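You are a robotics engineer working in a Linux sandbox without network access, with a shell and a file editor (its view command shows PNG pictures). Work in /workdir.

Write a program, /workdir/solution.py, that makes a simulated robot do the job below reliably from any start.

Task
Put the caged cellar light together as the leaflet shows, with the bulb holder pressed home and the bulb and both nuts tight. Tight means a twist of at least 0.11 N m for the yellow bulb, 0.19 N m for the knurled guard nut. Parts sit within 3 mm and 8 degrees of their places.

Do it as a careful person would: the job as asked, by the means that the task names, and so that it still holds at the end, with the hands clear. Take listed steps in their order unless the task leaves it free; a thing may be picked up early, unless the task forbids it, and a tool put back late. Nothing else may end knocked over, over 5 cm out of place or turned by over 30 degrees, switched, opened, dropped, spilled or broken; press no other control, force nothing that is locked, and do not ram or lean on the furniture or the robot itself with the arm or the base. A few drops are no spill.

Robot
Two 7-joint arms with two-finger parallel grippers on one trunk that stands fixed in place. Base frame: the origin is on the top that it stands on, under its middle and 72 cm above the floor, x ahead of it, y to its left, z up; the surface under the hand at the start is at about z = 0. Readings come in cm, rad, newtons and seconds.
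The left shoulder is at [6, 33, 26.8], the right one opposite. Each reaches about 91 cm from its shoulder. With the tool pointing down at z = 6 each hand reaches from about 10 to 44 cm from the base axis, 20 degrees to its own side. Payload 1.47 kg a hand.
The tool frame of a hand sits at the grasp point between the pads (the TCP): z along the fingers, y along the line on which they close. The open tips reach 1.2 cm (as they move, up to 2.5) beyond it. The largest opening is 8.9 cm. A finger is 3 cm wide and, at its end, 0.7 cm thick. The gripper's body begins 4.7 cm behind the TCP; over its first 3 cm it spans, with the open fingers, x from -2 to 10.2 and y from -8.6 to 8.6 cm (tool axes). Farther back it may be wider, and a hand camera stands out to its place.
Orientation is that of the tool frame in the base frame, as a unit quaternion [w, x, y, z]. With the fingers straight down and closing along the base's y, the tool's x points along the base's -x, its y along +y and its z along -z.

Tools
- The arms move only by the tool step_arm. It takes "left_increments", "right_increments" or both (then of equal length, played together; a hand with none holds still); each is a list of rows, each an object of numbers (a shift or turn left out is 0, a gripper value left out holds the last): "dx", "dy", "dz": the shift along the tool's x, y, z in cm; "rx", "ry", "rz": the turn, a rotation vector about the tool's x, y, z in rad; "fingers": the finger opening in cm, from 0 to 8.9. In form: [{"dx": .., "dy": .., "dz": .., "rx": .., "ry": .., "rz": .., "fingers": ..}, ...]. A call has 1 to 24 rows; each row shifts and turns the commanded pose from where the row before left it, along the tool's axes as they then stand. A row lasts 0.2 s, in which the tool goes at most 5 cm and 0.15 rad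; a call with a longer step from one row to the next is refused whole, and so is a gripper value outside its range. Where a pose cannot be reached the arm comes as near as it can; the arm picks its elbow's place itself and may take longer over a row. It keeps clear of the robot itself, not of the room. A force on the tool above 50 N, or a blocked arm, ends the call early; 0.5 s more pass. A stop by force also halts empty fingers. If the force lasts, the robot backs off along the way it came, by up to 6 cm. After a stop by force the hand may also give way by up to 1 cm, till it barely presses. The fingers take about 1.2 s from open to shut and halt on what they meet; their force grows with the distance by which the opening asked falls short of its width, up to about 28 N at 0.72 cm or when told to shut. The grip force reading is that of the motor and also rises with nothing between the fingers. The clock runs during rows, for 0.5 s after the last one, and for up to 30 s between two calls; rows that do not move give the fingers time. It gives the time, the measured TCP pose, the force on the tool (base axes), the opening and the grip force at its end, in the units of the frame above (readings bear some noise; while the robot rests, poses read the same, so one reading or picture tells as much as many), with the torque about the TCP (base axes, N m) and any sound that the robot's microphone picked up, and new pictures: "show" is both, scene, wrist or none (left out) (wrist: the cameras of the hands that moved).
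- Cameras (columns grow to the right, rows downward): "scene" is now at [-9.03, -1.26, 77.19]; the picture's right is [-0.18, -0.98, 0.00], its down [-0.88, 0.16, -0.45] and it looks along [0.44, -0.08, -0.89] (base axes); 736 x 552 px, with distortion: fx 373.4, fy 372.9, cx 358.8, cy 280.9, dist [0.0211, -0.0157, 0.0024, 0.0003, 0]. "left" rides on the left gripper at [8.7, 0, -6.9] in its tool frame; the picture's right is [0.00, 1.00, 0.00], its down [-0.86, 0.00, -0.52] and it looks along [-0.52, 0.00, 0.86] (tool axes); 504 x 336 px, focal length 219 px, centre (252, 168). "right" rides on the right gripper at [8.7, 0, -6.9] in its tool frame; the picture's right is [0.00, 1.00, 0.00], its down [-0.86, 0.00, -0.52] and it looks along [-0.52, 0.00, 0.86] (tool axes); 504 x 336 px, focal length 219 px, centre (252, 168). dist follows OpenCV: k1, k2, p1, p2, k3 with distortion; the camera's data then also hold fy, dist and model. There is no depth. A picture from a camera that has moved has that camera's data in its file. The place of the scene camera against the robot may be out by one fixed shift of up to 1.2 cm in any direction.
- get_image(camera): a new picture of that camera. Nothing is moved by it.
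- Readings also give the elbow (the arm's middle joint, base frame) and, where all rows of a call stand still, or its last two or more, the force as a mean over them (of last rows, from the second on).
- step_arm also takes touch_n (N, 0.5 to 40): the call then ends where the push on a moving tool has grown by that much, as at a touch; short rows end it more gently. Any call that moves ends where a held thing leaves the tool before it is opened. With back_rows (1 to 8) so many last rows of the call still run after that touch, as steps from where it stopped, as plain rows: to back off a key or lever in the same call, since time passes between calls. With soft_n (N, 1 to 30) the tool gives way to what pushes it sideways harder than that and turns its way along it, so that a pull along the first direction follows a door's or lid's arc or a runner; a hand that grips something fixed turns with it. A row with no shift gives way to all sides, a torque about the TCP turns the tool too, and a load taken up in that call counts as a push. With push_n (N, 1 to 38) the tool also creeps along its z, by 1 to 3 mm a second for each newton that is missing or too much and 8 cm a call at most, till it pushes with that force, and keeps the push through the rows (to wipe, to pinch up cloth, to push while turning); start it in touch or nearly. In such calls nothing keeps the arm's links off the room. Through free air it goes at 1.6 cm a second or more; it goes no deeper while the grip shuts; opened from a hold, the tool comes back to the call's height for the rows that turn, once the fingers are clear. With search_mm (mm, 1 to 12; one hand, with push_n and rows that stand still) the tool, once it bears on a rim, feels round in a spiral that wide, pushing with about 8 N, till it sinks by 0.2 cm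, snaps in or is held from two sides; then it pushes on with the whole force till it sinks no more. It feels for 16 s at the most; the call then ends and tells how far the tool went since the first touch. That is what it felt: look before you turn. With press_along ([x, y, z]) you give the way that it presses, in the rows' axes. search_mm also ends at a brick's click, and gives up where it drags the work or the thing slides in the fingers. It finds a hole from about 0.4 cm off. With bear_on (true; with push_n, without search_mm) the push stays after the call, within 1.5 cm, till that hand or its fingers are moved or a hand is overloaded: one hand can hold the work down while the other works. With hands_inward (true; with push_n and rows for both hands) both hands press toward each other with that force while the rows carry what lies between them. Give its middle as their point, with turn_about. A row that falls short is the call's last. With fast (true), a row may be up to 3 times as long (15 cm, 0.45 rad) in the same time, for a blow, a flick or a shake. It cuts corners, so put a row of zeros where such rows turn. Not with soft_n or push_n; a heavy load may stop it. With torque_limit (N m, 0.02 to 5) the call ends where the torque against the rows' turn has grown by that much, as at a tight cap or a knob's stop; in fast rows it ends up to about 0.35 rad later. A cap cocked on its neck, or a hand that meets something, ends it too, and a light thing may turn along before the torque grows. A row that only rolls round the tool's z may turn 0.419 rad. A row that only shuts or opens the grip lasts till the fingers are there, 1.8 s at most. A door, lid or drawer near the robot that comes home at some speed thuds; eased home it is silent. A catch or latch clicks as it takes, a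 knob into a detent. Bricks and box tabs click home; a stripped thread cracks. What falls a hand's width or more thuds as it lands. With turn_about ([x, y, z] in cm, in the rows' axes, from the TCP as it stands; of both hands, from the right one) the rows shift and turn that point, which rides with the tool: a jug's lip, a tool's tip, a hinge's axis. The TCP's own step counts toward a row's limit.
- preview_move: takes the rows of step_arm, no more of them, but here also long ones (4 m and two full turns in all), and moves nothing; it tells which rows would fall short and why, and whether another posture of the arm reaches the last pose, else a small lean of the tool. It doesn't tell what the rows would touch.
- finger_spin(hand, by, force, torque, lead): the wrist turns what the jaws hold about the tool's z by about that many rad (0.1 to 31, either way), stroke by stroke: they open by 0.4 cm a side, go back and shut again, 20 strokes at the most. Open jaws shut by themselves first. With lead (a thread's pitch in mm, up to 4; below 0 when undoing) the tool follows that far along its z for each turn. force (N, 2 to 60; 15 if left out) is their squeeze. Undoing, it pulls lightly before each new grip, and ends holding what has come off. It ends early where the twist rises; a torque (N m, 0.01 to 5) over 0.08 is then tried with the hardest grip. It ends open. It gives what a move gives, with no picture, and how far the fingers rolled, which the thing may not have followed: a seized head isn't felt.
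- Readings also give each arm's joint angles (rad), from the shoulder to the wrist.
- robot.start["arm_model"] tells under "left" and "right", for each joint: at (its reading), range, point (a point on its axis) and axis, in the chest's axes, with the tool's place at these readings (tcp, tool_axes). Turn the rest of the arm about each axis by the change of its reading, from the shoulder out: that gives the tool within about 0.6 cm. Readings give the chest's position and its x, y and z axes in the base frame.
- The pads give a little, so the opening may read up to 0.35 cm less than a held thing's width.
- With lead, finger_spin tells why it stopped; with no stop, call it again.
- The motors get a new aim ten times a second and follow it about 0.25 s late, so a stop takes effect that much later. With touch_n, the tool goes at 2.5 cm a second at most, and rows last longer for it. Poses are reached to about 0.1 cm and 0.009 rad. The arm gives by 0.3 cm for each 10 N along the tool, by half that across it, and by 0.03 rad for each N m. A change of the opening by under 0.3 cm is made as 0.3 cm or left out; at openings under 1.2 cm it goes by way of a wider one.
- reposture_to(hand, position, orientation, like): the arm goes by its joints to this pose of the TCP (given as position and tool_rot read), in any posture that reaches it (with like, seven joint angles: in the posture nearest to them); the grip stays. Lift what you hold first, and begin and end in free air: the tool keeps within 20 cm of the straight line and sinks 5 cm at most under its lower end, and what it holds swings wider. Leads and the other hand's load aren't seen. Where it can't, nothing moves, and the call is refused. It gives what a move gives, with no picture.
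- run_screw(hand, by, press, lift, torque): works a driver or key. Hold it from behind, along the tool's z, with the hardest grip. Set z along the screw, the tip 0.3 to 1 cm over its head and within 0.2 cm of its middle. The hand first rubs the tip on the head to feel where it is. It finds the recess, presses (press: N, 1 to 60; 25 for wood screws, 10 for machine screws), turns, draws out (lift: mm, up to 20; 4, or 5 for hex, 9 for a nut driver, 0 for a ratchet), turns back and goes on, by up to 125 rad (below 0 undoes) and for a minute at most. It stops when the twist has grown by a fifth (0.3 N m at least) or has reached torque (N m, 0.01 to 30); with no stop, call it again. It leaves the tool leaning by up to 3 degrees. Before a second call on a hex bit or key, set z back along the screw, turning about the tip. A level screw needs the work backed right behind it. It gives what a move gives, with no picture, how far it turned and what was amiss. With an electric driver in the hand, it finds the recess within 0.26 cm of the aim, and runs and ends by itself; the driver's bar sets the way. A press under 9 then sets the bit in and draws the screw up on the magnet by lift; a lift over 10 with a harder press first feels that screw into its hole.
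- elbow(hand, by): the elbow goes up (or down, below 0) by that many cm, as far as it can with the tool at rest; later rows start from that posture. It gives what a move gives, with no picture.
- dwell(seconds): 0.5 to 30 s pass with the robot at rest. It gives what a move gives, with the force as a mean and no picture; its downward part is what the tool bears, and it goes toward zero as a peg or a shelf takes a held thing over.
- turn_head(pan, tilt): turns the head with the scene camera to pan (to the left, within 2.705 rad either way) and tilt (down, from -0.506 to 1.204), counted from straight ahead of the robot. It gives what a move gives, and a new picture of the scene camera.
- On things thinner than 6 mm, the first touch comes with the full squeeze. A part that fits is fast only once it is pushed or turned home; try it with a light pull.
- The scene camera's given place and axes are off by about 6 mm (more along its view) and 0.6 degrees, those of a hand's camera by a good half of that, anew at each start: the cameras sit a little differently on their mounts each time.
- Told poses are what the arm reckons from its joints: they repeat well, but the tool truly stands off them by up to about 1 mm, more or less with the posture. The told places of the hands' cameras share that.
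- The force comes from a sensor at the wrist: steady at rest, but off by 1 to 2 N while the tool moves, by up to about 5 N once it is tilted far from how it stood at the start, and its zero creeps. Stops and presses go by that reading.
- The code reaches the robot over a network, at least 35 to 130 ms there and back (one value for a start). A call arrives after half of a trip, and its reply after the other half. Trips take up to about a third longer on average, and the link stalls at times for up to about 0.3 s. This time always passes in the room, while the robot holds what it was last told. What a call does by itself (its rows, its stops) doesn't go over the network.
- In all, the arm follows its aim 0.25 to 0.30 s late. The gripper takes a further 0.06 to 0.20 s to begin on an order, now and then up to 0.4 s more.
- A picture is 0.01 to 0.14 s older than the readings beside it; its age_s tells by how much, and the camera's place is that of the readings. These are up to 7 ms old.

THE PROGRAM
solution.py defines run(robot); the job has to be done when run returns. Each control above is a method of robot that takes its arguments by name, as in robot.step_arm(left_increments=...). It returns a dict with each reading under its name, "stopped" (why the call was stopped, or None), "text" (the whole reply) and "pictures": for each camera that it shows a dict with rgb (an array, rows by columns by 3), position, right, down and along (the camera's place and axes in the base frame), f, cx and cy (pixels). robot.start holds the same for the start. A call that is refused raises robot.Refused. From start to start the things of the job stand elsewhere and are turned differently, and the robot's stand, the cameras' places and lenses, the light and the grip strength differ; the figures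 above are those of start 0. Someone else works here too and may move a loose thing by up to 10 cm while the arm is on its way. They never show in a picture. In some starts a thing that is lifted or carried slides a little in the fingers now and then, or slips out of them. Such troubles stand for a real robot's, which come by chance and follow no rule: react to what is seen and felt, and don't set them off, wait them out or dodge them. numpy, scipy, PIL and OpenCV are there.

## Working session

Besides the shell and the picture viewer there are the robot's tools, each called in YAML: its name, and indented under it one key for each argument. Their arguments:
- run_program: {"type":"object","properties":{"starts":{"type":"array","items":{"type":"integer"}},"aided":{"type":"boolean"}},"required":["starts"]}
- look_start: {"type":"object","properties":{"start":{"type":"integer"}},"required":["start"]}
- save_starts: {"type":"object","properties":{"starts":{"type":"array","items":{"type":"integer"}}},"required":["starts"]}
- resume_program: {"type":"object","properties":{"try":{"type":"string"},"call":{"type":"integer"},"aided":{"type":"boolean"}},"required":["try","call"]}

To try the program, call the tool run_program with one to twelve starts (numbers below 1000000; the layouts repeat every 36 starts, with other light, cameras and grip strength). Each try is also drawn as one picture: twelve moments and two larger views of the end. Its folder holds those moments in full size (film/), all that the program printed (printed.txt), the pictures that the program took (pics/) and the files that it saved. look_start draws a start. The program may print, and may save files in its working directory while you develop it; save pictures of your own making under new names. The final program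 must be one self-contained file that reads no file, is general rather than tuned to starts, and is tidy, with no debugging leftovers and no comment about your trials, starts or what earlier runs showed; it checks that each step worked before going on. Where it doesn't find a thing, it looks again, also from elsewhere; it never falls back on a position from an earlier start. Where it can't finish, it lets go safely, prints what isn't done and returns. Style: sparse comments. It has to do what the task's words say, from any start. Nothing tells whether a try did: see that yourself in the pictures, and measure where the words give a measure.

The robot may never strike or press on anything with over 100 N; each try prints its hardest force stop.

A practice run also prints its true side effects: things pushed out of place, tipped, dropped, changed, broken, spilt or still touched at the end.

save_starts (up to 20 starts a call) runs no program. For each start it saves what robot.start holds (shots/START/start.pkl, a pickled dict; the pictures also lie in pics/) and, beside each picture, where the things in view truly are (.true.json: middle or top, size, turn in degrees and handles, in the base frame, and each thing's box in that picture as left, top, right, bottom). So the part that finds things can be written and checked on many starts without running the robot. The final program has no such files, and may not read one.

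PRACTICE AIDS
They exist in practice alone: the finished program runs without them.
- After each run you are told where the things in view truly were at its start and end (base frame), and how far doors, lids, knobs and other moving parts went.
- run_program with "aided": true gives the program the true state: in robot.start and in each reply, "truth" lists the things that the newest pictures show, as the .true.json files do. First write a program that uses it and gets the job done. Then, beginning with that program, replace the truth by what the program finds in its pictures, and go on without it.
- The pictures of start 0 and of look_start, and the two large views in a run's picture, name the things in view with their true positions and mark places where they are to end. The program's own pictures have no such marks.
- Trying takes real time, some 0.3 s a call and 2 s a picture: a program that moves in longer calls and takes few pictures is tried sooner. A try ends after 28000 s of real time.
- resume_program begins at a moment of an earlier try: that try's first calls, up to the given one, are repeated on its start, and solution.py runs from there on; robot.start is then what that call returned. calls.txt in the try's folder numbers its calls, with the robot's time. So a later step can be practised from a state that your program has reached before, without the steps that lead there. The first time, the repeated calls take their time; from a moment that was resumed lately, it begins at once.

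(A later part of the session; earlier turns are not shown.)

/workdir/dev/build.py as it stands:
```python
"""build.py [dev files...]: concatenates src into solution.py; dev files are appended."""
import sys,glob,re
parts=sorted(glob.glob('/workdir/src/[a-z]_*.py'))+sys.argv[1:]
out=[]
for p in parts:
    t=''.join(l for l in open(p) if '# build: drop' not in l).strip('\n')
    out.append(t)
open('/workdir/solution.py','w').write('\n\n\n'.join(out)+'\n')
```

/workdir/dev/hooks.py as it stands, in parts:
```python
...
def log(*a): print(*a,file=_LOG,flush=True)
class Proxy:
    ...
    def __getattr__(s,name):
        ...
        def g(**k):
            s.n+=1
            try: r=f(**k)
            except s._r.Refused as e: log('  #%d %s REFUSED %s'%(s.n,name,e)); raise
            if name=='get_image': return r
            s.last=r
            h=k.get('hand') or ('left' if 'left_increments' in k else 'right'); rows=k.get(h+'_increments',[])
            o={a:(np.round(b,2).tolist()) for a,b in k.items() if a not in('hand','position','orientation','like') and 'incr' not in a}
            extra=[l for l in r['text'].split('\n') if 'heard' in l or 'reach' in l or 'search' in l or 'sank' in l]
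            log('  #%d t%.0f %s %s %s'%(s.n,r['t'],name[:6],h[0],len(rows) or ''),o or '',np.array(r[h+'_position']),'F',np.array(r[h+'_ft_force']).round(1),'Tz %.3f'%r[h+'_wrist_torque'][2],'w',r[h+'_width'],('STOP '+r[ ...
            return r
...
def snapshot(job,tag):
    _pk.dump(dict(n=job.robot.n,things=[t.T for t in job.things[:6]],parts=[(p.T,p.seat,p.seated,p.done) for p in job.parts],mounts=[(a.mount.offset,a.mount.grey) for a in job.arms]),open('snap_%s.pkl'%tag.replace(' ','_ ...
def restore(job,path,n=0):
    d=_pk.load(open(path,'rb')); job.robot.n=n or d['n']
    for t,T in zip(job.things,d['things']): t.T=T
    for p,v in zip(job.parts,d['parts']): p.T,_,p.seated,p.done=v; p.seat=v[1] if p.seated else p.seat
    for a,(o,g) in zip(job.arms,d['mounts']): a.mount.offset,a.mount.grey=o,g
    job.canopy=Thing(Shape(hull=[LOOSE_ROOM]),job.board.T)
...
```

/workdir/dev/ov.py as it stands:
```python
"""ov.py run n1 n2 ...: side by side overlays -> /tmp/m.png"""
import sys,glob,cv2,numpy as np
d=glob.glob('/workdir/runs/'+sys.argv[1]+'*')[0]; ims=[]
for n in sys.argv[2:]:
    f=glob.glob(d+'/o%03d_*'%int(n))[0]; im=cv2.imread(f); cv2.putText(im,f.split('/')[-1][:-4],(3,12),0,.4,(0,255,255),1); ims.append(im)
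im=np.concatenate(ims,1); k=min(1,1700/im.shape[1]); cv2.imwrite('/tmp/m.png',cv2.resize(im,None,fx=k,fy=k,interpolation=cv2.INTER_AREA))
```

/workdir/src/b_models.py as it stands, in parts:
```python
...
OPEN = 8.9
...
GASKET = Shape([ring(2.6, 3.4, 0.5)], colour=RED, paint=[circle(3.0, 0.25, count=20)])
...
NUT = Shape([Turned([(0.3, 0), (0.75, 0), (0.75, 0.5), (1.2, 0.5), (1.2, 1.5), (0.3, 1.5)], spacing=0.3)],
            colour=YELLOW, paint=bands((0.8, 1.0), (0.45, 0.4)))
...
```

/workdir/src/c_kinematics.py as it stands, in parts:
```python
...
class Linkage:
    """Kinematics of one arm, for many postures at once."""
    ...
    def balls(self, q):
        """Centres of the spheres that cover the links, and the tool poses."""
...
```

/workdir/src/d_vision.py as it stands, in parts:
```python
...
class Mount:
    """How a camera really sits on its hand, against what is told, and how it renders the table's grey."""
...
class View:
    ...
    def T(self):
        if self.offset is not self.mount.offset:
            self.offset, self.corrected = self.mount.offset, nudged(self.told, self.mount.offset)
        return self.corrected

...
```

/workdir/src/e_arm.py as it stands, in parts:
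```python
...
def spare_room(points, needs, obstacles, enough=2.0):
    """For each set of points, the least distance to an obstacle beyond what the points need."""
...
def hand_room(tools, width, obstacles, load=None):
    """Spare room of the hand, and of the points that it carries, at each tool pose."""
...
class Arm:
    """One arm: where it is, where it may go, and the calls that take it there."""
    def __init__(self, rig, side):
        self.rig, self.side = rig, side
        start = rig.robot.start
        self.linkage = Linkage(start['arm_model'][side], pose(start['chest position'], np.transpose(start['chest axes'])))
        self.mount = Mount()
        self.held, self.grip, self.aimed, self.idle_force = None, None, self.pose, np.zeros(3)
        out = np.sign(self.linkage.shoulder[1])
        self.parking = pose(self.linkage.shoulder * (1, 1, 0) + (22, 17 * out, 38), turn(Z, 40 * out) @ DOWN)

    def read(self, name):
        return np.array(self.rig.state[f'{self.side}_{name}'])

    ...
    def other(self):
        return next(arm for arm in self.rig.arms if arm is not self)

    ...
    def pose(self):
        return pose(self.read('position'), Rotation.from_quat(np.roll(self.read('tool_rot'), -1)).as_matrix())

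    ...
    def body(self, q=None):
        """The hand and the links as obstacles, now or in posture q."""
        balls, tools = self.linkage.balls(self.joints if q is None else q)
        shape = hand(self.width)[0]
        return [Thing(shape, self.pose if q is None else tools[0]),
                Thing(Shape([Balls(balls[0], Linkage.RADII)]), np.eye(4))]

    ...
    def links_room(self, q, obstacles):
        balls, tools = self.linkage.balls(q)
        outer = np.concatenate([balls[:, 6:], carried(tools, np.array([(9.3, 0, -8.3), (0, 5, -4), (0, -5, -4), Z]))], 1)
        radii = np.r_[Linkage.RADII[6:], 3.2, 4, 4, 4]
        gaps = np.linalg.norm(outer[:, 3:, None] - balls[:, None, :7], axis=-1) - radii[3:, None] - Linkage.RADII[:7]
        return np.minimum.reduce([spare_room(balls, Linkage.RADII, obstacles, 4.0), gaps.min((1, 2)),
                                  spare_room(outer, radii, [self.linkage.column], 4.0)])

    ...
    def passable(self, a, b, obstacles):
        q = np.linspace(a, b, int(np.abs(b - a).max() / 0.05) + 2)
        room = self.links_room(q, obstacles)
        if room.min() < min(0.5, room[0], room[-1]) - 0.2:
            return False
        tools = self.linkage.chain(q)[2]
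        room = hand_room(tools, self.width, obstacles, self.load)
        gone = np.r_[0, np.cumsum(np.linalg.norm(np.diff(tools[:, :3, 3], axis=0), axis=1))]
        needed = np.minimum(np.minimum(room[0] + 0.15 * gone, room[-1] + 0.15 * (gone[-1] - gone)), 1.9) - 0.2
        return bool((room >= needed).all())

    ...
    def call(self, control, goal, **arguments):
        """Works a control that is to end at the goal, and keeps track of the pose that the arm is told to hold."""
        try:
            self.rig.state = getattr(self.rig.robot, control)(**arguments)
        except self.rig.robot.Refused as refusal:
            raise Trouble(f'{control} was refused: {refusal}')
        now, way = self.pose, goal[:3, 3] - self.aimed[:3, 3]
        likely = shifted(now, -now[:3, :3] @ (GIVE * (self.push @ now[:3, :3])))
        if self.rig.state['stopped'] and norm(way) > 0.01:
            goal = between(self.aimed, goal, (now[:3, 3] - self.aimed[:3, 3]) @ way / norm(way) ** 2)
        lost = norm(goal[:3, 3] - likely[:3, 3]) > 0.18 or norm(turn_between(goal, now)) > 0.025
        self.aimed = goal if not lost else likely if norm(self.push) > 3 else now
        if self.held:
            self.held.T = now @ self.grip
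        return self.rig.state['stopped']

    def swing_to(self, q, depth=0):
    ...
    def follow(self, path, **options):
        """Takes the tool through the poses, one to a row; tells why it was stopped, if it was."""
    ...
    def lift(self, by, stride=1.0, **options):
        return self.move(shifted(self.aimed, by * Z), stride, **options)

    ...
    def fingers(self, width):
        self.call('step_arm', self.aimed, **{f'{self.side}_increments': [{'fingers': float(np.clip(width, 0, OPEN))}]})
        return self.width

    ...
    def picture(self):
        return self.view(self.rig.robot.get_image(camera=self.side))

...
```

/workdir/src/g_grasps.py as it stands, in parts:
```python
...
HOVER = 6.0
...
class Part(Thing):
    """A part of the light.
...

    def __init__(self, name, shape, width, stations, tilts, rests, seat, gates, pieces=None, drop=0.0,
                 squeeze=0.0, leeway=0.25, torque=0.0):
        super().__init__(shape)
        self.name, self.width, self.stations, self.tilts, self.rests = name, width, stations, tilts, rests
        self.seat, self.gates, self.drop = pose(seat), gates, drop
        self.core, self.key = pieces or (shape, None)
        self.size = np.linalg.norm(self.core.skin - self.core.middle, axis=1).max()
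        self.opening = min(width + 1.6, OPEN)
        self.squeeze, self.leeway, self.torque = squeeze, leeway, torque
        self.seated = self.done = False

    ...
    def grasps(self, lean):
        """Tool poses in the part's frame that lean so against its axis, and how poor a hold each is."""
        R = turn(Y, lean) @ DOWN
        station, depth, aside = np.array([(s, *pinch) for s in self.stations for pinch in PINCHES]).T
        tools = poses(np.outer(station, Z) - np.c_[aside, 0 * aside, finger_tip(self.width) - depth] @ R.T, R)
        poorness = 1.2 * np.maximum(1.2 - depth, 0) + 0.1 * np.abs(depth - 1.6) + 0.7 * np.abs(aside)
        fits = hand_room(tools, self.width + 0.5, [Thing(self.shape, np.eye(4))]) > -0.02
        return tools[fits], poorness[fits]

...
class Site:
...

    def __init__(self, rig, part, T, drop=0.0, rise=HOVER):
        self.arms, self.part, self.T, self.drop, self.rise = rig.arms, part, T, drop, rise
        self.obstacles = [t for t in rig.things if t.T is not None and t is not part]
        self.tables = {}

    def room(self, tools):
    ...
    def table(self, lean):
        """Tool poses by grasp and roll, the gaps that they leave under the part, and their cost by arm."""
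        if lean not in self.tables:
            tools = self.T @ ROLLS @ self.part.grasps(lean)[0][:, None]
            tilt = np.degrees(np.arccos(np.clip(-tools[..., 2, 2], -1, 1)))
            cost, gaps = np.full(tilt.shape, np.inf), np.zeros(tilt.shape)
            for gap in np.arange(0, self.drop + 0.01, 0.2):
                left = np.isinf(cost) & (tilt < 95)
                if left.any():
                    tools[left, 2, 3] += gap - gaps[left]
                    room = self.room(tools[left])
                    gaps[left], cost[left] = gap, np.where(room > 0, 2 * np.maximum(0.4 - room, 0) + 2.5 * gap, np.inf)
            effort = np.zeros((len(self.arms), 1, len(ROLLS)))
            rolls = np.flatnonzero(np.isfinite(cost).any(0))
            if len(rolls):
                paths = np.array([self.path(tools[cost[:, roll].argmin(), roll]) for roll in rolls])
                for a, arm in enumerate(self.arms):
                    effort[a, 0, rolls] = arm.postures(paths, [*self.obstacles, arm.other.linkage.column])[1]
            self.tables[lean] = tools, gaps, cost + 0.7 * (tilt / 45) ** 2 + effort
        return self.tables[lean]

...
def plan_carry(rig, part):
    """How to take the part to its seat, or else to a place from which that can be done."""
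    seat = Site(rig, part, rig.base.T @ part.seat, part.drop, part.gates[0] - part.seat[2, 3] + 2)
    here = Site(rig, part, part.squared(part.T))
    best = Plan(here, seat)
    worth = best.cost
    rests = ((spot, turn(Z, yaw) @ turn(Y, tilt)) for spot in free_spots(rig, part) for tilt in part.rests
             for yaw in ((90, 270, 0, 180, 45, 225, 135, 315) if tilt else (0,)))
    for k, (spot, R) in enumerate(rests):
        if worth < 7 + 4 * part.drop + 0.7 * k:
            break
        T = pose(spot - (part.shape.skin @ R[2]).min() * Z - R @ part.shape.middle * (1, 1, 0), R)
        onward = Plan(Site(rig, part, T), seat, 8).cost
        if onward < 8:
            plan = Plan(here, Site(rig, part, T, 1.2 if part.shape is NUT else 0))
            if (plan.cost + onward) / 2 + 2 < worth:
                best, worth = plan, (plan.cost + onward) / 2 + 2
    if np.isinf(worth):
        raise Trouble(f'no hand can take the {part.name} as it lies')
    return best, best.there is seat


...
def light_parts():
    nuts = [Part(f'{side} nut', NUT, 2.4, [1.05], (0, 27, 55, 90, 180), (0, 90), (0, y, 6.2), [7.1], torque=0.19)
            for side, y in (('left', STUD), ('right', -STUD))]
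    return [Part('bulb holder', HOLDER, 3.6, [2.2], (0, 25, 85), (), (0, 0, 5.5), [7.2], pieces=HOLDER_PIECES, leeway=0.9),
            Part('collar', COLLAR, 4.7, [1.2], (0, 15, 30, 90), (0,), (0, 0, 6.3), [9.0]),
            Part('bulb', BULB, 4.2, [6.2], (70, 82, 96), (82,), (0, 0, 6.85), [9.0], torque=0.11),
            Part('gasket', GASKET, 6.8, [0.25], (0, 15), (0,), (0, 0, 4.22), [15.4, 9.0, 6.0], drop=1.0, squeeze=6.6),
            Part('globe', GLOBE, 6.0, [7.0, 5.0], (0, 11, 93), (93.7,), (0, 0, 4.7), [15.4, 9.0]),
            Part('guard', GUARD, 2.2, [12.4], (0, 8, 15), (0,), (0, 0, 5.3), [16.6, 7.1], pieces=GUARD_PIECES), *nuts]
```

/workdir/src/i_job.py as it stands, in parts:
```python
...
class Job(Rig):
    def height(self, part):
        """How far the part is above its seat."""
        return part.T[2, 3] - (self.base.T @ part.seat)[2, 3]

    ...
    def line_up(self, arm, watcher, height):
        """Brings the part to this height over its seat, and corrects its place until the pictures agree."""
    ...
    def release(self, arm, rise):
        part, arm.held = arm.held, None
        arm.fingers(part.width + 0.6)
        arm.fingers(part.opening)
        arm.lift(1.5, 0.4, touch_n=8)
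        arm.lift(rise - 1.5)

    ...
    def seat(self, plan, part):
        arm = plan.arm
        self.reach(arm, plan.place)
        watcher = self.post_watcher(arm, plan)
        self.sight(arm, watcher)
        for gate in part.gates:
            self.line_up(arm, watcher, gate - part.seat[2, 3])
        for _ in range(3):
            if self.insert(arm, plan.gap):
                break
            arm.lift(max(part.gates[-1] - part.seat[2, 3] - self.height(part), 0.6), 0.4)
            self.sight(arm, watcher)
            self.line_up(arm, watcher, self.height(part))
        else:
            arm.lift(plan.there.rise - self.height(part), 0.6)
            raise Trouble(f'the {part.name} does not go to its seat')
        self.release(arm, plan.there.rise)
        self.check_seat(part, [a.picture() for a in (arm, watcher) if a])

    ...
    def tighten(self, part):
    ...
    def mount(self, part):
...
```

```bash
cd /workdir && grep -v repost runs/022*/log.txt | sed -n '17,$p' | cut -c1-170 | head -150
```

```text
  #177 t374 step_a l 16 {'torque_limit': 0.06} [ 31.28 -11.04  13.4 ] F [0.1 0.5 2.1] Tz 0.020 w 4.12 
  #178 t376 step_a l 1  [ 31.27 -11.06  13.26] F [-0.2 -0.4 -0.2] Tz 0.000 w 4.96 
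  #179 t380 step_a l 16  [ 31.28 -11.19  13.57] F [-0.1 -0.5 -0.3] Tz -0.010 w 4.96 
  #180 t382 step_a l 1  [ 31.27 -11.19  13.59] F [ 0.  -0.3 -0.2] Tz 0.000 w 4.08 
  #181 t384 step_a l 16 {'torque_limit': 0.06} [ 31.21 -11.12  13.55] F [-0.1 -0.1 -0.2] Tz -0.050 w 4.08 STOP stopped in row 7 (left hand): the torque grew by the amount
  #182 t385 step_a l 1  [ 31.21 -11.12  13.55] F [-0.1 -0.6 -0.3] Tz 0.080 w 4.08 
  #183 t386 step_a l 1  [ 31.22 -11.12  13.55] F [-0.1 -0.6 -0.2] Tz 0.080 w 4.08 
  #184 t387 step_a l 1  [ 31.22 -11.12  13.55] F [-0.3 -0.6 -0.2] Tz 0.080 w 4.08 
  #185 t387 step_a l 1  [ 31.22 -11.11  13.55] F [-0.4 -0.6 -0.2] Tz 0.100 w 4.08 
  #186 t388 step_a l 1  [ 31.22 -11.11  13.54] F [-0.2 -0.5 -0.4] Tz 0.110 w 4.08 
  #187 t389 step_a l 1  [ 31.22 -11.11  13.54] F [-0.1 -0.7 -0.4] Tz 0.130 w 4.08 
  #188 t390 step_a l 1  [ 31.22 -11.11  13.54] F [-0.1 -0.3 -0.2] Tz 0.130 w 4.08 
  #189 t391 step_a l 1  [ 31.22 -11.11  13.54] F [ 0.  -0.6  0.1] Tz 0.150 w 4.08 
  #190 t392 step_a l 1  [ 31.22 -11.11  13.54] F [ 0.  -0.5 -0.2] Tz 0.140 w 4.08 
  #191 t392 step_a l 1  [ 31.22 -11.11  13.54] F [-0.2 -0.5 -0.1] Tz 0.160 w 4.08 
  #192 t393 step_a l 1  [ 31.21 -11.11  13.54] F [-0.3 -0.5 -0.3] Tz 0.180 w 4.08 
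  #193 t394 step_a l 1  [ 31.19 -11.1   13.53] F [ 0.  -0.6 -0.5] Tz -0.010 w 5.0 
  #194 t395 step_a l 1  [ 31.19 -11.1   13.53] F [ 0.1 -0.6 -0.5] Tz 0.000 w 5.8 
  #195 t398 step_a l 11  [ 31.2  -11.15  19.59] F [-0.1 -0.8 -0.7] Tz -0.010 w 5.8 
SNAP bulb tight call 195
search gasket 2 [26.33 13.61  2.01] tilt 0.3 yaw -0.0 0.63
LOCATED gasket [26.33 13.61  2.  ] tilt 0.0 yaw -0.0 like 0.63 o001 cpu 12
PLAN gasket right cost 9.6 gap 0.8 tilts 61 61 final cpu 21
  #207 t425 step_a r 1  [ 27.98 -49.99  37.99] F [-0.2  0.3  0.2] Tz 0.010 w 8.36 
  #210 t429 step_a r 1  [ 43.52 -23.27  38.7 ] F [-0.8  0.9  1.2] Tz 0.090 w 8.36 
Traceback (most recent call last):
  File "solution.py", line 980, in call
    self.rig.state = getattr(self.rig.robot, control)(**arguments)
                     ~~~~~~~~~~~~~~~~~~~~~~~~~~~~~~~~^^^^^^^^^^^^^
  File "solution.py", line 1762, in g
    try: r=f(**k)
           ~^^^^^
Refused: it found no way there; nothing moved

During handling of the above exception, another exception occurred:

Traceback (most recent call last):
  File "solution.py", line 1837, in run
    if not part.seated: job.mount(part); snapshot(job,part.name)
                        ~~~~~~~~~^^^^^^
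  File "solution.py", line 1739, in mount
    self.pick(plan, part, views)
    ~~~~~~~~~^^^^^^^^^^^^^^^^^^^
  File "solution.py", line 1577, in pick
    self.approach(arm, part, plan.pick, views)
    ~~~~~~~~~~~~~^^^^^^^^^^^^^^^^^^^^^^^^^^^^^
  File "solution.py", line 1564, in approach
    self.reach(arm, path, part.opening)
    ~~~~~~~~~~^^^^^^^^^^^^^^^^^^^^^^^^^
  File "solution.py", line 1560, in reach
    arm.travel(q[0])
    ~~~~~~~~~~^^^^^^
  File "solution.py", line 1011, in travel
    self.swing_to(stop)
    ~~~~~~~~~~~~~^^^^^^
  File "solution.py", line 999, in swing_to
    return self.swing_to(q, depth + 1)
           ~~~~~~~~~~~~~^^^^^^^^^^^^^^
  File "solution.py", line 1001, in swing_to
                        orientation=quaternion.tolist(), like=q.tolist())
  File "solution.py", line 982, in call
    raise Trouble(f'{control} was refused: {refusal}')
```

```bash
cd /workdir && python - <<'EOF'
p='dev/hooks.py'; s=open(p).read()
s=s.replace("log('  #%d %s REFUSED %s'%(s.n,name,e)); raise","log('  #%d %s REFUSED %s'%(s.n,name,e),{a:np.round(b,2).tolist() if a!='hand' else b for a,b in k.items() if 'incr' not in a},'from',s.last.get(k.get('hand','left')+'_joint angles')); raise")
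s+='''
_route=Arm.route
def _rt(s,goal):
    r=_route(s,goal)
    if DEBUG: log('route',s.side,s.joints,*[np.array(q) for q in r])
    return r
Arm.route=_rt
DEBUG=0
'''
open(p,'w').write(s)
EOF
cat > dev/r4.py <<'EOF'
DEBUG=1
def run(robot):
    job=Job(Proxy(robot)); restore(job,'/workdir/runs/022_start21/snap_bulb_tight.pkl')
    try:
        for part in job.parts[3:]:
            if not part.seated: job.mount(part); snapshot(job,part.name)
            if part.torque: job.tighten(part); snapshot(job,part.name+' tight')
    except Exception: log(_tb.format_exc()[-600:]); print('EXC')
EOF
python dev/build.py dev/hooks.py dev/r4.py
```

```text
(no output)
```

resume_program:
  try: "runs/022_start21"
  call: 195

```text
start 21: the program ran to its end; ended at 439 s after 15 calls; force stops 0; side effects: none; picture: runs/023_start21/film.png
truly, at the start (base frame, cm): copper collar middle [43.6, -23.5, 0.8], turned 114.0 degrees; globe gasket middle [26.2, 13.8, 2.3], turned -90.0 degrees; glass globe middle [16.4, -1.9, 5.6], turned 15.0 degrees; wire guard middle [36.0, 9.0, 7.7], turned -90.0 degrees; porcelain bulb holder middle [36.2, -26.0, 4.2], turned -90.0 degrees; yellow bulb middle [43.1, -37.7, 1.7], turned 40.0 degrees; knurled guard nut middle [22.6, -42.7, 0.8], turned -17.0 degrees; knurled guard nut middle [37.4, -40.5, 2.0], turned 155.0 degrees; light base middle [31.8, -11.0, 3.9], turned -90.0 degrees; light parts board middle [31.2, -11.0, 1.6], turned -90.0 degrees; cellar light leaflet middle [59.5, -6.8, 13.3], turned -90.0 degrees
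truly, at the end (base frame, cm): copper collar middle [31.3, -11.1, 7.1], turned -160.0 degrees; globe gasket middle [26.3, 13.7, 2.3], turned -90.0 degrees; glass globe middle [16.4, -1.9, 5.6], turned 15.0 degrees; wire guard middle [36.1, 8.8, 7.7], turned -90.0 degrees; porcelain bulb holder middle [31.3, -11.1, 6.5], turned -93.0 degrees; yellow bulb middle [31.3, -11.1, 10.5], turned -65.0 degrees; knurled guard nut middle [22.6, -42.7, 0.8], turned -17.0 degrees; knurled guard nut middle [37.5, -40.7, 2.0], turned 155.0 degrees; fan cap middle [25.5, 41.4, 1.6], turned -90.0 degrees; fan wheel middle [31.5, 40.3, 2.2], turned -90.0 degrees; slide carrier middle [37.0, 39.3, 3.3], turned 0.0 degrees; projector base middle [29.3, 61.7, 5.9], turned -90.0 degrees; cellar light leaflet middle [59.5, -6.8, 13.3], turned -90.0 degrees; projector lamp middle [34.8, 31.3, 4.6], turned -90.0 degrees; knurled hood nut middle [26.5, 35.6, 1.8], turned -90.0 degrees; lens barrel middle [44.7, 39.6, 3.6], turned -90.0 degrees
EXC
```

```bash
cd /workdir && sed -n '/PLAN gasket/,$p' runs/023*/log.txt | cut -c1-330 | head -60
```

```text
PLAN gasket right cost 9.6 gap 0.8 tilts 61 61 final cpu 22
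route left [ 0.8  -0.29 -0.11  2.58  0.05  1.07  0.32] [ 0.8  -0.38 -0.11  2.5   0.04  1.24  0.34] [ 0.4  -0.89 -0.57  2.14 -0.44  1.78 -2.53] [ 0.4  -0.89 -0.57  2.14 -0.44  1.78 -2.53]
  #205 t428 repost l   [27.87 13.07 18.99] F [ 0.1  0.1 -0.8] Tz 0.000 w 5.8 
  #206 t432 repost l   [27.97 50.01 38.04] F [ 0.1 -0.8 -0.6] Tz -0.010 w 5.8 
  #207 t434 step_a r 1  [ 28.   -49.96  37.98] F [-0.2  0.3  0.5] Tz 0.010 w 8.36 
route right [ 0.4  -0.89 -0.57  2.15 -0.45  1.78 -2.53] [ 0.4  -0.89 -0.57  2.15 -0.45  1.78 -2.53] [ 1.02  0.44  0.66  1.9  -1.19  1.62  2.38] [ 1.06  0.64  0.59  1.9  -1.29  1.57  2.56]
  #208 t438 repost r   [ 43.51 -23.24  38.69] F [-1.3  0.9  0.9] Tz 0.140 w 8.36 
  #209 reposture_to REFUSED it found no way there; nothing moved {'hand': 'right', 'position': [25.62, 13.78, 19.69], 'orientation': [0.07, 0.85, -0.11, 0.5], 'like': [1.02, 0.44, 0.66, 1.9, -1.19, 1.62, 2.38]} from [0.653, -0.225, 0.093, 2.023, -0.812, 1.691, -0.08]
TROUBLE reposture_to was refused: it found no way there; nothing moved
  #210 t438 step_a r 1  [ 43.5  -23.28  38.69] F [-1.3  0.8  0.9] Tz 0.150 w 8.36 
"solution.py", line 1011, in travel
    self.swing_to(stop)
    ~~~~~~~~~~~~~^^^^^^
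  File "solution.py", line 999, in swing_to
    return self.swing_to(q, depth + 1)
           ~~~~~~~~~~~~~^^^^^^^^^^^^^^
  File "solution.py", line 1001, in swing_to
    stopped = self.call('reposture_to', tools[-1], hand=self.side, position=points[-1].tolist(),
                        orientation=quaternion.tolist(), like=q.tolist())
  File "solution.py", line 982, in call
    raise Trouble(f'{control} was refused: {refusal}')
<run_path>.Trouble: reposture_to was refused: it found no way there; nothing moved
```

```bash
cd /workdir && cat > dev/r6.py <<'EOF'
def run(robot):
    job=Job(Proxy(robot)); restore(job,'/workdir/runs/022_start21/snap_bulb_tight.pkl',208)
    arm=job.arms[1]; a=arm.joints; b=np.array([1.02, 0.44, 0.66, 1.9, -1.19, 1.62, 2.38])
    for s in np.linspace(0,1,9)[1:]:
        q=a+s*(b-a); balls,T=arm.linkage.balls(q)
        log('%.2f'%s,q,T[0,:3,3],'elbow',balls[0,3],'wrist',balls[0,8],'room',[('%.1f'%spare_room(balls,Linkage.RADII,[t],30)[0]) for t in (job.things[1],arm.other.linkage.column,*arm.other.body())])
        try: arm.swing_to(q); log(arm.joints-q)
        except Trouble: pass
    log(robot.start['arm_model']['right']['range'] if 'arm_model' in robot.start else '')
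EOF
python dev/build.py dev/hooks.py dev/r6.py
```

```text
(no output)
```

resume_program:
  try: "runs/023_start21"
  call: 208

```text
start 21: the program ran to its end; ended at 447 s after 8 calls; force stops 0; side effects: none; picture: runs/024_start21/film.png
truly, at the start (base frame, cm): copper collar middle [43.6, -23.5, 0.8], turned 114.0 degrees; globe gasket middle [26.2, 13.8, 2.3], turned -90.0 degrees; glass globe middle [16.4, -1.9, 5.6], turned 15.0 degrees; wire guard middle [36.0, 9.0, 7.7], turned -90.0 degrees; porcelain bulb holder middle [36.2, -26.0, 4.2], turned -90.0 degrees; yellow bulb middle [43.1, -37.7, 1.7], turned 40.0 degrees; knurled guard nut middle [22.6, -42.7, 0.8], turned -17.0 degrees; knurled guard nut middle [37.4, -40.5, 2.0], turned 155.0 degrees; light base middle [31.8, -11.0, 3.9], turned -90.0 degrees; light parts board middle [31.2, -11.0, 1.6], turned -90.0 degrees; cellar light leaflet middle [59.5, -6.8, 13.3], turned -90.0 degrees
truly, at the end (base frame, cm): copper collar middle [31.3, -11.1, 7.1], turned -160.0 degrees; globe gasket middle [26.3, 13.7, 2.3], turned -90.0 degrees; glass globe middle [16.4, -1.9, 5.6], turned 15.0 degrees; wire guard middle [36.1, 8.8, 7.7], turned -90.0 degrees; porcelain bulb holder middle [31.3, -11.1, 6.5], turned -93.0 degrees; yellow bulb middle [31.3, -11.1, 10.5], turned -65.0 degrees; knurled guard nut middle [22.6, -42.7, 0.8], turned -17.0 degrees; knurled guard nut middle [37.5, -40.7, 2.0], turned 155.0 degrees; projector lamp middle [34.8, 31.3, 4.6], turned -90.0 degrees; light base middle [31.9, -11.1, 3.9], turned -93.0 degrees; barrel holder middle [44.0, 31.3, 4.0], turned -90.0 degrees; light parts board middle [31.3, -11.2, 1.6], turned -90.0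 degrees; projector parts board middle [36.0, 35.8, 1.4], turned -90.0 degrees; slide carrier middle [37.0, 39.3, 3.3], turned 0.0 degrees; fan wheel middle [31.5, 40.3, 2.2], turned -90.0 degrees; cellar light leaflet middle [59.5, -6.8, 13.3], turned -90.0 degrees
```

```bash
cd /workdir && cat runs/024*/log.txt | cut -c1-230 | head -60
```

```text
0.12 [ 0.7  -0.14  0.16  2.01 -0.86  1.68  0.23] [ 43.78 -18.15  37.14] elbow [  6.2  -31.71  56.54] wrist [29.07 -5.18 53.93] room ['9.3', '30.0', '30.0', '30.0']
  #209 t440 repost r   [ 43.75 -18.05  37.14] F [-1.4  0.4  0.8] Tz 0.170 w 8.36 
[-0.02  0.    0.02 -0.    0.   -0.   -0.  ]
0.25 [ 0.74 -0.06  0.23  1.99 -0.91  1.67  0.54] [ 43.36 -12.96  35.29] elbow [  7.66 -29.81  56.35] wrist [27.1  -1.   51.39] room ['7.7', '30.0', '30.0', '30.0']
  #210 t441 repost r   [ 43.34 -12.97  35.26] F [-2.1  1.1  0.8] Tz 0.170 w 8.36 
[-0.02  0.    0.02 -0.    0.   -0.    0.  ]
0.38 [ 0.79  0.02  0.31  1.98 -0.95  1.66  0.84] [42.2  -7.76 33.12] elbow [  8.9  -27.82  55.97] wrist [24.56  2.77 48.76] room ['6.5', '24.0', '28.1', '29.4']
  #211 t442 repost r   [42.18 -7.74 33.1 ] F [-1.7  0.7  0.4] Tz 0.140 w 8.36 
[-0.02 -0.    0.02  0.    0.   -0.    0.  ]
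0.50 [ 0.84  0.11  0.38  1.96 -1.    1.66  1.15] [40.28 -2.7  30.7 ] elbow [  9.93 -25.77  55.41] wrist [21.51  6.05 46.11] room ['5.7', '17.9', '24.1', '23.4']
  #212 t444 repost r   [40.31 -2.68 30.69] F [-1.5  0.6  0.3] Tz 0.100 w 8.36 
[-0.  0.  0.  0. -0. -0. -0.]
0.62 [ 0.88  0.19  0.45  1.95 -1.05  1.65  1.46] [37.59  2.12 28.05] elbow [ 10.73 -23.68  54.67] wrist [18.01  8.81 43.5 ] room ['5.5', '12.2', '21.6', '17.6']
  #213 t445 repost r   [37.58  2.18 28.03] F [-1.8  0.7  0. ] Tz 0.090 w 8.36 
[ 0.03  0.   -0.03 -0.    0.    0.    0.  ]
0.75 [ 0.93  0.27  0.52  1.93 -1.1   1.64  1.76] [34.16  6.56 25.26] elbow [ 11.3  -21.58  53.78] wrist [14.16 10.99 40.97] room ['4.6', '7.3', '21.1', '12.3']
  #214 t446 repost r   [34.14  6.52 25.23] F [-2.   0.9  0.1] Tz 0.030 w 8.36 
[ 0. -0. -0.  0.  0. -0.  0.]
0.88 [ 0.97  0.36  0.59  1.92 -1.14  1.63  2.07] [30.02 10.51 22.38] elbow [ 11.64 -19.51  52.73] wrist [10.04 12.6  38.6 ] room ['2.2', '3.4', '22.6', '7.9']
  #215 t447 repost r   [30.   10.55 22.4 ] F [-1.4  1.  -0.3] Tz -0.030 w 8.36 
[ 0.04 -0.01 -0.05 -0.    0.02 -0.01 -0.01]
1.00 [ 1.02  0.44  0.66  1.9  -1.19  1.62  2.38] [25.25 13.88 19.5 ] elbow [ 11.75 -17.48  51.54] wrist [ 5.74 13.63 36.41] room ['-0.3', '2.3', '25.3', '5.3']
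  #216 reposture_to REFUSED it found no way there; nothing moved {'hand': 'right', 'position': [25.25, 13.88, 19.5], 'orientation': [0.07, 0.86, -0.11, 0.5], 'like': [1.02, 0.44, 0.66, 1.9, -1.19, 1.62, 2.38]} from [1.016, 0.349, 
TROUBLE reposture_to was refused: it found no way there; nothing moved
[[-3.05433, 3.05433], [-2.02458, 2.05949], [-3.05433, 3.05433], [-0.05236, 3.15905], [-3.05433, 3.05433], [-1.65806, 3.10669], [-3.05433, 3.05433]]
```

```bash
cd /workdir
python - <<'EOF'
p='src/e_arm.py'; s=open(p).read()
s=s.replace("if room.min() < min(0.5, room[0], room[-1]) - 0.2:","if room.min() < min(0.5, room[0]) - 0.2:")
s=s.replace("""                                  spare_room(outer, radii, [self.linkage.column], 4.0)])""","""                                  spare_room(outer, radii, [self.linkage.column], 4.0)]) - self.caution""")
s=s.replace("""        except self.rig.robot.Refused as refusal:
""","""        except self.rig.robot.Refused as refusal:
            self.caution += 0.8
""")
s=s.replace("self.mount = Mount()\n","self.mount, self.caution = Mount(), 0.0\n")
open(p,'w').write(s)
p='src/g_grasps.py'; s=open(p).read()
s=s.replace("[15.4, 9.0, 6.0], drop=1.0","[15.4, 9.0], drop=(3.6, 5.2)")
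s=s.replace("drop=0.0,\n","drop=(0, 0),\n").replace("T, drop=0.0, rise=HOVER","T, drop=(0, 0), rise=HOVER")
s=s.replace("for gap in np.arange(0, self.drop + 0.01, 0.2):","for gap in np.arange(self.drop[0], self.drop[1] + 0.01, 0.2):")
s=s.replace("+ 2.5 * gap, np.inf)","+ 2 * (gap - self.drop[0]), np.inf)")
s=s.replace("if worth < 7 + 4 * part.drop + 0.7 * k:","if worth < 7 + 0.7 * k:")
s=s.replace("1.2 if part.shape is NUT else 0))","(0, 1.2 * (part.shape is NUT))))")
s=s.replace("part.gates[0] - part.seat[2, 3] + 2)","part.gates[0] - part.seat[2, 3] - part.drop[0] + 2)")
open(p,'w').write(s)
p='src/i_job.py'; s=open(p).read()
s=s.replace("self.line_up(arm, watcher, gate - part.seat[2, 3])","self.line_up(arm, watcher, max(gate - part.seat[2, 3], plan.gap))")
s=s.replace("arm.lift(plan.there.rise - self.height(part), 0.6)","arm.lift(plan.place[0][2, 3] - arm.pose[2, 3], 0.6)")
open(p,'w').write(s)
EOF
sed -i 's/^DEBUG=1/DEBUG=0/' dev/r4.py; python dev/build.py dev/hooks.py dev/r4.py
```

```text
(no output)
```

resume_program:
  try: "runs/022_start21"
  call: 195

```text
start 21: the program ran to its end; ended at 468 s after 27 calls; force stops 0; side effects: none; picture: runs/025_start21/film.png
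truly, at the start (base frame, cm): copper collar middle [43.6, -23.5, 0.8], turned 114.0 degrees; globe gasket middle [26.2, 13.8, 2.3], turned -90.0 degrees; glass globe middle [16.4, -1.9, 5.6], turned 15.0 degrees; wire guard middle [36.0, 9.0, 7.7], turned -90.0 degrees; porcelain bulb holder middle [36.2, -26.0, 4.2], turned -90.0 degrees; yellow bulb middle [43.1, -37.7, 1.7], turned 40.0 degrees; knurled guard nut middle [22.6, -42.7, 0.8], turned -17.0 degrees; knurled guard nut middle [37.4, -40.5, 2.0], turned 155.0 degrees; light base middle [31.8, -11.0, 3.9], turned -90.0 degrees; light parts board middle [31.2, -11.0, 1.6], turned -90.0 degrees; cellar light leaflet middle [59.5, -6.8, 13.3], turned -90.0 degrees
truly, at the end (base frame, cm): copper collar middle [31.3, -11.1, 7.1], turned -160.0 degrees; globe gasket middle [24.9, 6.1, 1.5], turned -51.0 degrees; glass globe middle [16.4, -1.9, 5.6], turned 15.0 degrees; wire guard middle [36.1, 8.8, 7.7], turned -90.0 degrees; porcelain bulb holder middle [31.3, -11.1, 6.5], turned -93.0 degrees; yellow bulb middle [31.3, -11.1, 10.5], turned -64.0 degrees; knurled guard nut middle [22.6, -42.7, 0.8], turned -17.0 degrees; knurled guard nut middle [37.5, -40.7, 2.0], turned 155.0 degrees; light base middle [31.9, -11.1, 3.9], turned -93.0 degrees; light parts board middle [31.3, -11.2, 1.6], turned -90.0 degrees; cellar light leaflet middle [59.5, -6.8, 13.3], turned -90.0 degrees; projector lamp middle [34.8, 31.3, 4.6], turned -90.0 degrees; barrel holder middle [44.0, 31.3, 4.0], turned -90.0 degrees; knurled hood nut middle [26.5, 30.0, 1.8], turned -90.0 degrees; knurled hood nut middle [26.5, 35.6, 1.8], turned -90.0 degrees; projector parts board middle [36.0, 35.8, 1.4], turned -90.0 degrees
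EXC
```

```bash
cd /workdir && sed -n '/PLAN gasket/,$p' runs/025*/log.txt | grep -v repost | cut -c1-175 | head -130
```

```text
PLAN gasket right cost 4.0 gap 4.6 tilts 0 0 final cpu 28
  #207 t440 step_a r 1  [ 28.   -49.96  37.98] F [-0.3  0.4  0.2] Tz 0.020 w 8.36 
  #212 t449 step_a r 8 {'touch_n': 6} [26.37 13.62  4.84] F [0.2 0.2 0.5] Tz 0.020 w 8.36 
  #213 t450 step_a r 5 {'touch_n': 6} [26.37 13.62  3.58] F [0.  0.4 1. ] Tz 0.020 w 8.36 
  #214 t451 step_a r 1  [26.37 13.63  3.6 ] F [-0.1  0.6  1.2] Tz 0.020 w 6.6 
  #215 t453 step_a r 5  [26.38 13.62  5.6 ] F [0.  0.4 1.1] Tz 0.010 w 6.6 
  #216 t455 step_a r 5  [26.31 13.56  9.59] F [0.  0.4 0.6] Tz 0.020 w 6.6 
TROUBLE the gasket has left the hand
  #222 t468 step_a r 1  [ 31.26 -11.1   19.99] F [-0.2  0.1  0.4] Tz 0.020 w 8.36 
ution.py", line 1847, in run
    if not part.seated: job.mount(part); snapshot(job,part.name)
                        ~~~~~~~~~^^^^^^
  File "solution.py", line 1742, in mount
    self.seat(plan, part)
    ~~~~~~~~~^^^^^^^^^^^^
  File "solution.py", line 1679, in seat
    self.sight(arm, watcher)
    ~~~~~~~~~~^^^^^^^^^^^^^^
  File "solution.py", line 1788, in g
    t0=_tm.process_time(); r=f(self,*a,**k)
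                             ~^^^^^^^^^^^^^
  File "solution.py", line 1603, in sight
    raise Trouble(f'the {part.name} has left the hand')
<run_path>.Trouble: the gasket has left the hand
```

```bash
cd /workdir && sed -n '/PLAN gasket/,$p' runs/025*/log.txt | grep repost | cut -c1-175; cat > dev/r6.py <<'EOF'
def run(robot):
    job=Job(Proxy(robot)); restore(job,'/workdir/runs/022_start21/snap_bulb_tight.pkl',213)
    arm=job.arms[1]; ims=[]
    for w in (7.2,6.8,6.5,6.2,5.9,5.6,5.2,4.8,4.2):
        arm.fingers(w); arm.follow([arm.aimed]*2); log(w,arm.width,job.state['right_grasp_force']); ims.append(arm.picture().rgb[60:260,152:352,::-1])
    arm.lift(5); ims.append(arm.picture().rgb[60:260,152:352,::-1])
    cv2.imwrite('o001_x.jpg',np.concatenate([np.concatenate(ims[:5],1),np.concatenate(ims[5:],1)]))
EOF
python dev/build.py dev/hooks.py dev/r6.py
```

```text
  #205 t435 repost l   [27.99 13.15 18.97] F [-0.2 -0.2 -0.5] Tz -0.020 w 5.8 
  #206 t439 repost l   [27.99 50.02 38.05] F [-0.1 -0.6 -0.5] Tz -0.010 w 5.8 
  #208 t442 repost r   [ 42.38 -19.39  35.21] F [0.1 0.2 0.1] Tz 0.020 w 8.36 
  #209 t444 repost r   [26.22 13.56 19.48] F [ 0.1 -0.1  0.4] Tz 0.030 w 8.36 
  #210 t445 repost r   [26.28 13.52  9.58] F [-0.5  0.3  0.6] Tz 0.020 w 8.36 
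  #217 t456 repost r   [26.43 13.53 19.71] F [0.3 0.1 0.6] Tz 0.020 w 6.64 
  #218 t457 repost r   [ 31.26 -11.13  19.95] F [0.2 0.2 0.3] Tz 0.020 w 6.56 
  #219 t465 repost l   [33.34  0.58 26.31] F [-0.4  0.7  0. ] Tz 0.040 w 5.8 
```

resume_program:
  try: "runs/025_start21"
  call: 213

```text
start 21: the program ran to its end; ended at 474 s after 29 calls; force stops 0; side effects: none; picture: runs/026_start21/film.png
truly, at the start (base frame, cm): copper collar middle [43.6, -23.5, 0.8], turned 114.0 degrees; globe gasket middle [26.2, 13.8, 2.3], turned -90.0 degrees; glass globe middle [16.4, -1.9, 5.6], turned 15.0 degrees; wire guard middle [36.0, 9.0, 7.7], turned -90.0 degrees; porcelain bulb holder middle [36.2, -26.0, 4.2], turned -90.0 degrees; yellow bulb middle [43.1, -37.7, 1.7], turned 40.0 degrees; knurled guard nut middle [22.6, -42.7, 0.8], turned -17.0 degrees; knurled guard nut middle [37.4, -40.5, 2.0], turned 155.0 degrees; light base middle [31.8, -11.0, 3.9], turned -90.0 degrees; light parts board middle [31.2, -11.0, 1.6], turned -90.0 degrees; cellar light leaflet middle [59.5, -6.8, 13.3], turned -90.0 degrees
truly, at the end (base frame, cm): copper collar middle [31.6, -11.7, 7.1], turned -159.0 degrees; globe gasket middle [26.5, 13.3, 2.3], turned -85.0 degrees; glass globe middle [16.4, -1.9, 5.6], turned 15.0 degrees; wire guard middle [36.2, 8.4, 7.7], turned -89.0 degrees; porcelain bulb holder middle [31.6, -11.7, 6.5], turned -92.0 degrees; yellow bulb middle [31.6, -11.7, 10.5], turned -63.0 degrees; knurled guard nut middle [22.6, -42.8, 0.8], turned -17.0 degrees; knurled guard nut middle [37.9, -40.9, 2.0], turned 155.0 degrees; knurled hood nut middle [26.5, 30.0, 1.8], turned -90.0 degrees; projector lamp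 middle [34.8, 31.3, 4.6], turned -90.0 degrees; knurled hood nut middle [26.5, 35.6, 1.8], turned -90.0 degrees; barrel holder middle [44.0, 31.3, 4.0], turned -90.0 degrees; projector parts board middle [36.0, 35.8, 1.4], turned -90.0 degrees; light base middle [32.2, -11.7, 3.9], turned -92.0 degrees; fan wheel middle [31.5, 40.3, 2.2], turned -90.0 degrees; light parts board middle [31.5, -11.4, 1.6], turned -90.0 degrees
```

```bash
cd /workdir && grep -v '#' runs/026*/log.txt; python dev/ov.py 026 1
```

```text
7.2 7.16 0.1
6.8 6.76 0.0
6.5 6.48 0.5
6.2 6.12 0.4
5.9 6.0 4.5
5.6 5.92 15.9
5.2 5.84 26.1
4.8 5.84 25.4
4.2 5.84 25.8
```

View /tmp/m.png

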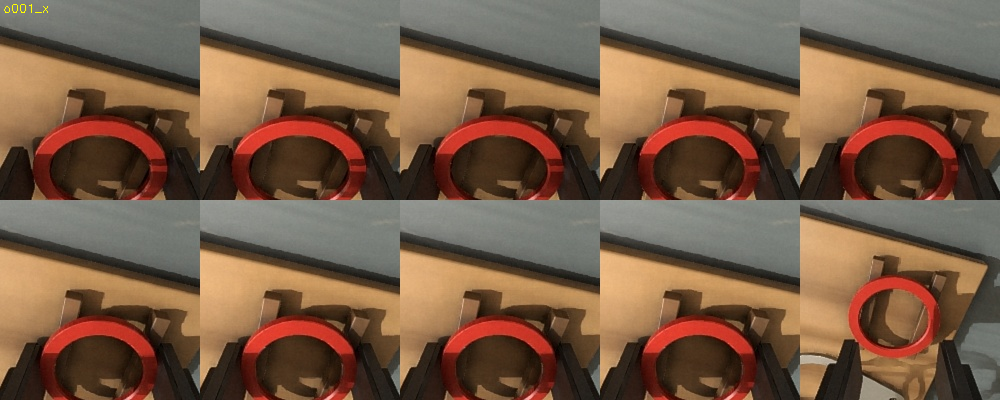

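```bash
cd /workdir
python - <<'EOF'
p='src/g_grasps.py'; s=open(p).read()
s=s.replace("squeeze=0.0, leeway","squash=0.0, leeway")
s=s.replace("self.opening = min(width + 1.6, OPEN)","self.opening = width + squash + 1.6")
s=s.replace("self.squeeze, self.leeway, self.torque = squeeze,","self.squeeze, self.leeway, self.torque = width * bool(squash),")
s=s.replace("hand_room(tools, self.width + 0.5, [Thing","hand_room(tools, self.opening - 1.1, [Thing")
s=s.replace("Part('gasket', GASKET, 6.8,","Part('gasket', GASKET, 6.15,").replace("squeeze=6.6","squash=0.65")
s=s.replace("+ 2 * (gap - self.drop[0])","+ gap - self.drop[0]")
open(p,'w').write(s)
p='src/i_job.py'; s=open(p).read()
s=s.replace("arm.fingers(part.width + 0.6)","arm.fingers(part.opening - 1)")
open(p,'w').write(s)
EOF
python dev/build.py dev/hooks.py dev/r4.py
```

```text
(no output)
```

resume_program:
  try: "runs/022_start21"
  call: 195

```text
start 21: the program ran to its end; ended at 476 s after 27 calls; force stops 0; side effects: none; picture: runs/027_start21/film.png
truly, at the start (base frame, cm): copper collar middle [43.6, -23.5, 0.8], turned 114.0 degrees; globe gasket middle [26.2, 13.8, 2.3], turned -90.0 degrees; glass globe middle [16.4, -1.9, 5.6], turned 15.0 degrees; wire guard middle [36.0, 9.0, 7.7], turned -90.0 degrees; porcelain bulb holder middle [36.2, -26.0, 4.2], turned -90.0 degrees; yellow bulb middle [43.1, -37.7, 1.7], turned 40.0 degrees; knurled guard nut middle [22.6, -42.7, 0.8], turned -17.0 degrees; knurled guard nut middle [37.4, -40.5, 2.0], turned 155.0 degrees; light base middle [31.8, -11.0, 3.9], turned -90.0 degrees; light parts board middle [31.2, -11.0, 1.6], turned -90.0 degrees; cellar light leaflet middle [59.5, -6.8, 13.3], turned -90.0 degrees
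truly, at the end (base frame, cm): copper collar middle [31.3, -11.1, 7.1], turned -160.0 degrees; globe gasket middle [26.3, 13.6, 2.3], turned -90.0 degrees; glass globe middle [16.4, -1.9, 5.6], turned 15.0 degrees; wire guard middle [36.1, 8.8, 7.7], turned -90.0 degrees; porcelain bulb holder middle [31.3, -11.1, 6.5], turned -93.0 degrees; yellow bulb middle [31.3, -11.1, 10.5], turned -64.0 degrees; knurled guard nut middle [22.6, -42.7, 0.8], turned -17.0 degrees; knurled guard nut middle [37.5, -40.7, 2.0], turned 155.0 degrees; light base middle [31.9, -11.1, 3.9], turned -93.0 degrees; light parts board middle [31.3, -11.2, 1.6], turned -90.0 degrees; cellar light leaflet middle [59.5, -6.8, 13.3], turned -90.0 degrees; projector lamp middle [34.8, 31.3, 4.6], turned -90.0 degrees; barrel holder middle [44.0, 31.3, 4.0], turned -90.0 degrees; knurled hood nut middle [26.5, 30.0, 1.8], turned -90.0 degrees; knurled hood nut middle [26.5, 35.6, 1.8], turned -90.0 degrees; projector parts board middle [36.0, 35.8, 1.4], turned -90.0 degrees
EXC
```

```bash
cd /workdir && sed -n '/PLAN gasket/,$p' runs/027*/log.txt | grep -v repost | cut -c1-175 | head -110
```

```text
PLAN gasket right cost 2.9 gap 4.4 tilts 0 0 final cpu 33
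  #207 t444 step_a r 1  [ 28.   -49.96  37.98] F [-0.1  0.5  0.4] Tz 0.020 w 8.36 
  #212 t453 step_a r 8 {'touch_n': 6} [26.29 13.59  4.95] F [-0.1  0.5  0.9] Tz 0.010 w 8.36 
  #213 t454 step_a r 4 {'touch_n': 6} [26.29 13.57  3.72] F [-0.2  0.2  0.6] Tz 0.020 w 8.36 
  #214 t456 step_a r 1  [26.3  13.59  3.75] F [-0.2  0.4  0.7] Tz 0.020 w 6.2 
  #215 t457 step_a r 5  [26.33 13.6   5.75] F [0.2 0.2 0.5] Tz 0.020 w 6.16 
  #216 t459 step_a r 5  [26.31 13.53  9.73] F [-0.1 -0.2  0.4] Tz 0.030 w 6.16 
TROUBLE the gasket has left the hand
  #222 t476 step_a r 1  [ 31.3  -11.12  20.02] F [0.  0.2 0.3] Tz 0.010 w 8.36 
ution.py", line 1847, in run
    if not part.seated: job.mount(part); snapshot(job,part.name)
                        ~~~~~~~~~^^^^^^
  File "solution.py", line 1742, in mount
    self.seat(plan, part)
    ~~~~~~~~~^^^^^^^^^^^^
  File "solution.py", line 1679, in seat
    self.sight(arm, watcher)
    ~~~~~~~~~~^^^^^^^^^^^^^^
  File "solution.py", line 1788, in g
    t0=_tm.process_time(); r=f(self,*a,**k)
                             ~^^^^^^^^^^^^^
  File "solution.py", line 1603, in sight
    raise Trouble(f'the {part.name} has left the hand')
<run_path>.Trouble: the gasket has left the hand
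```

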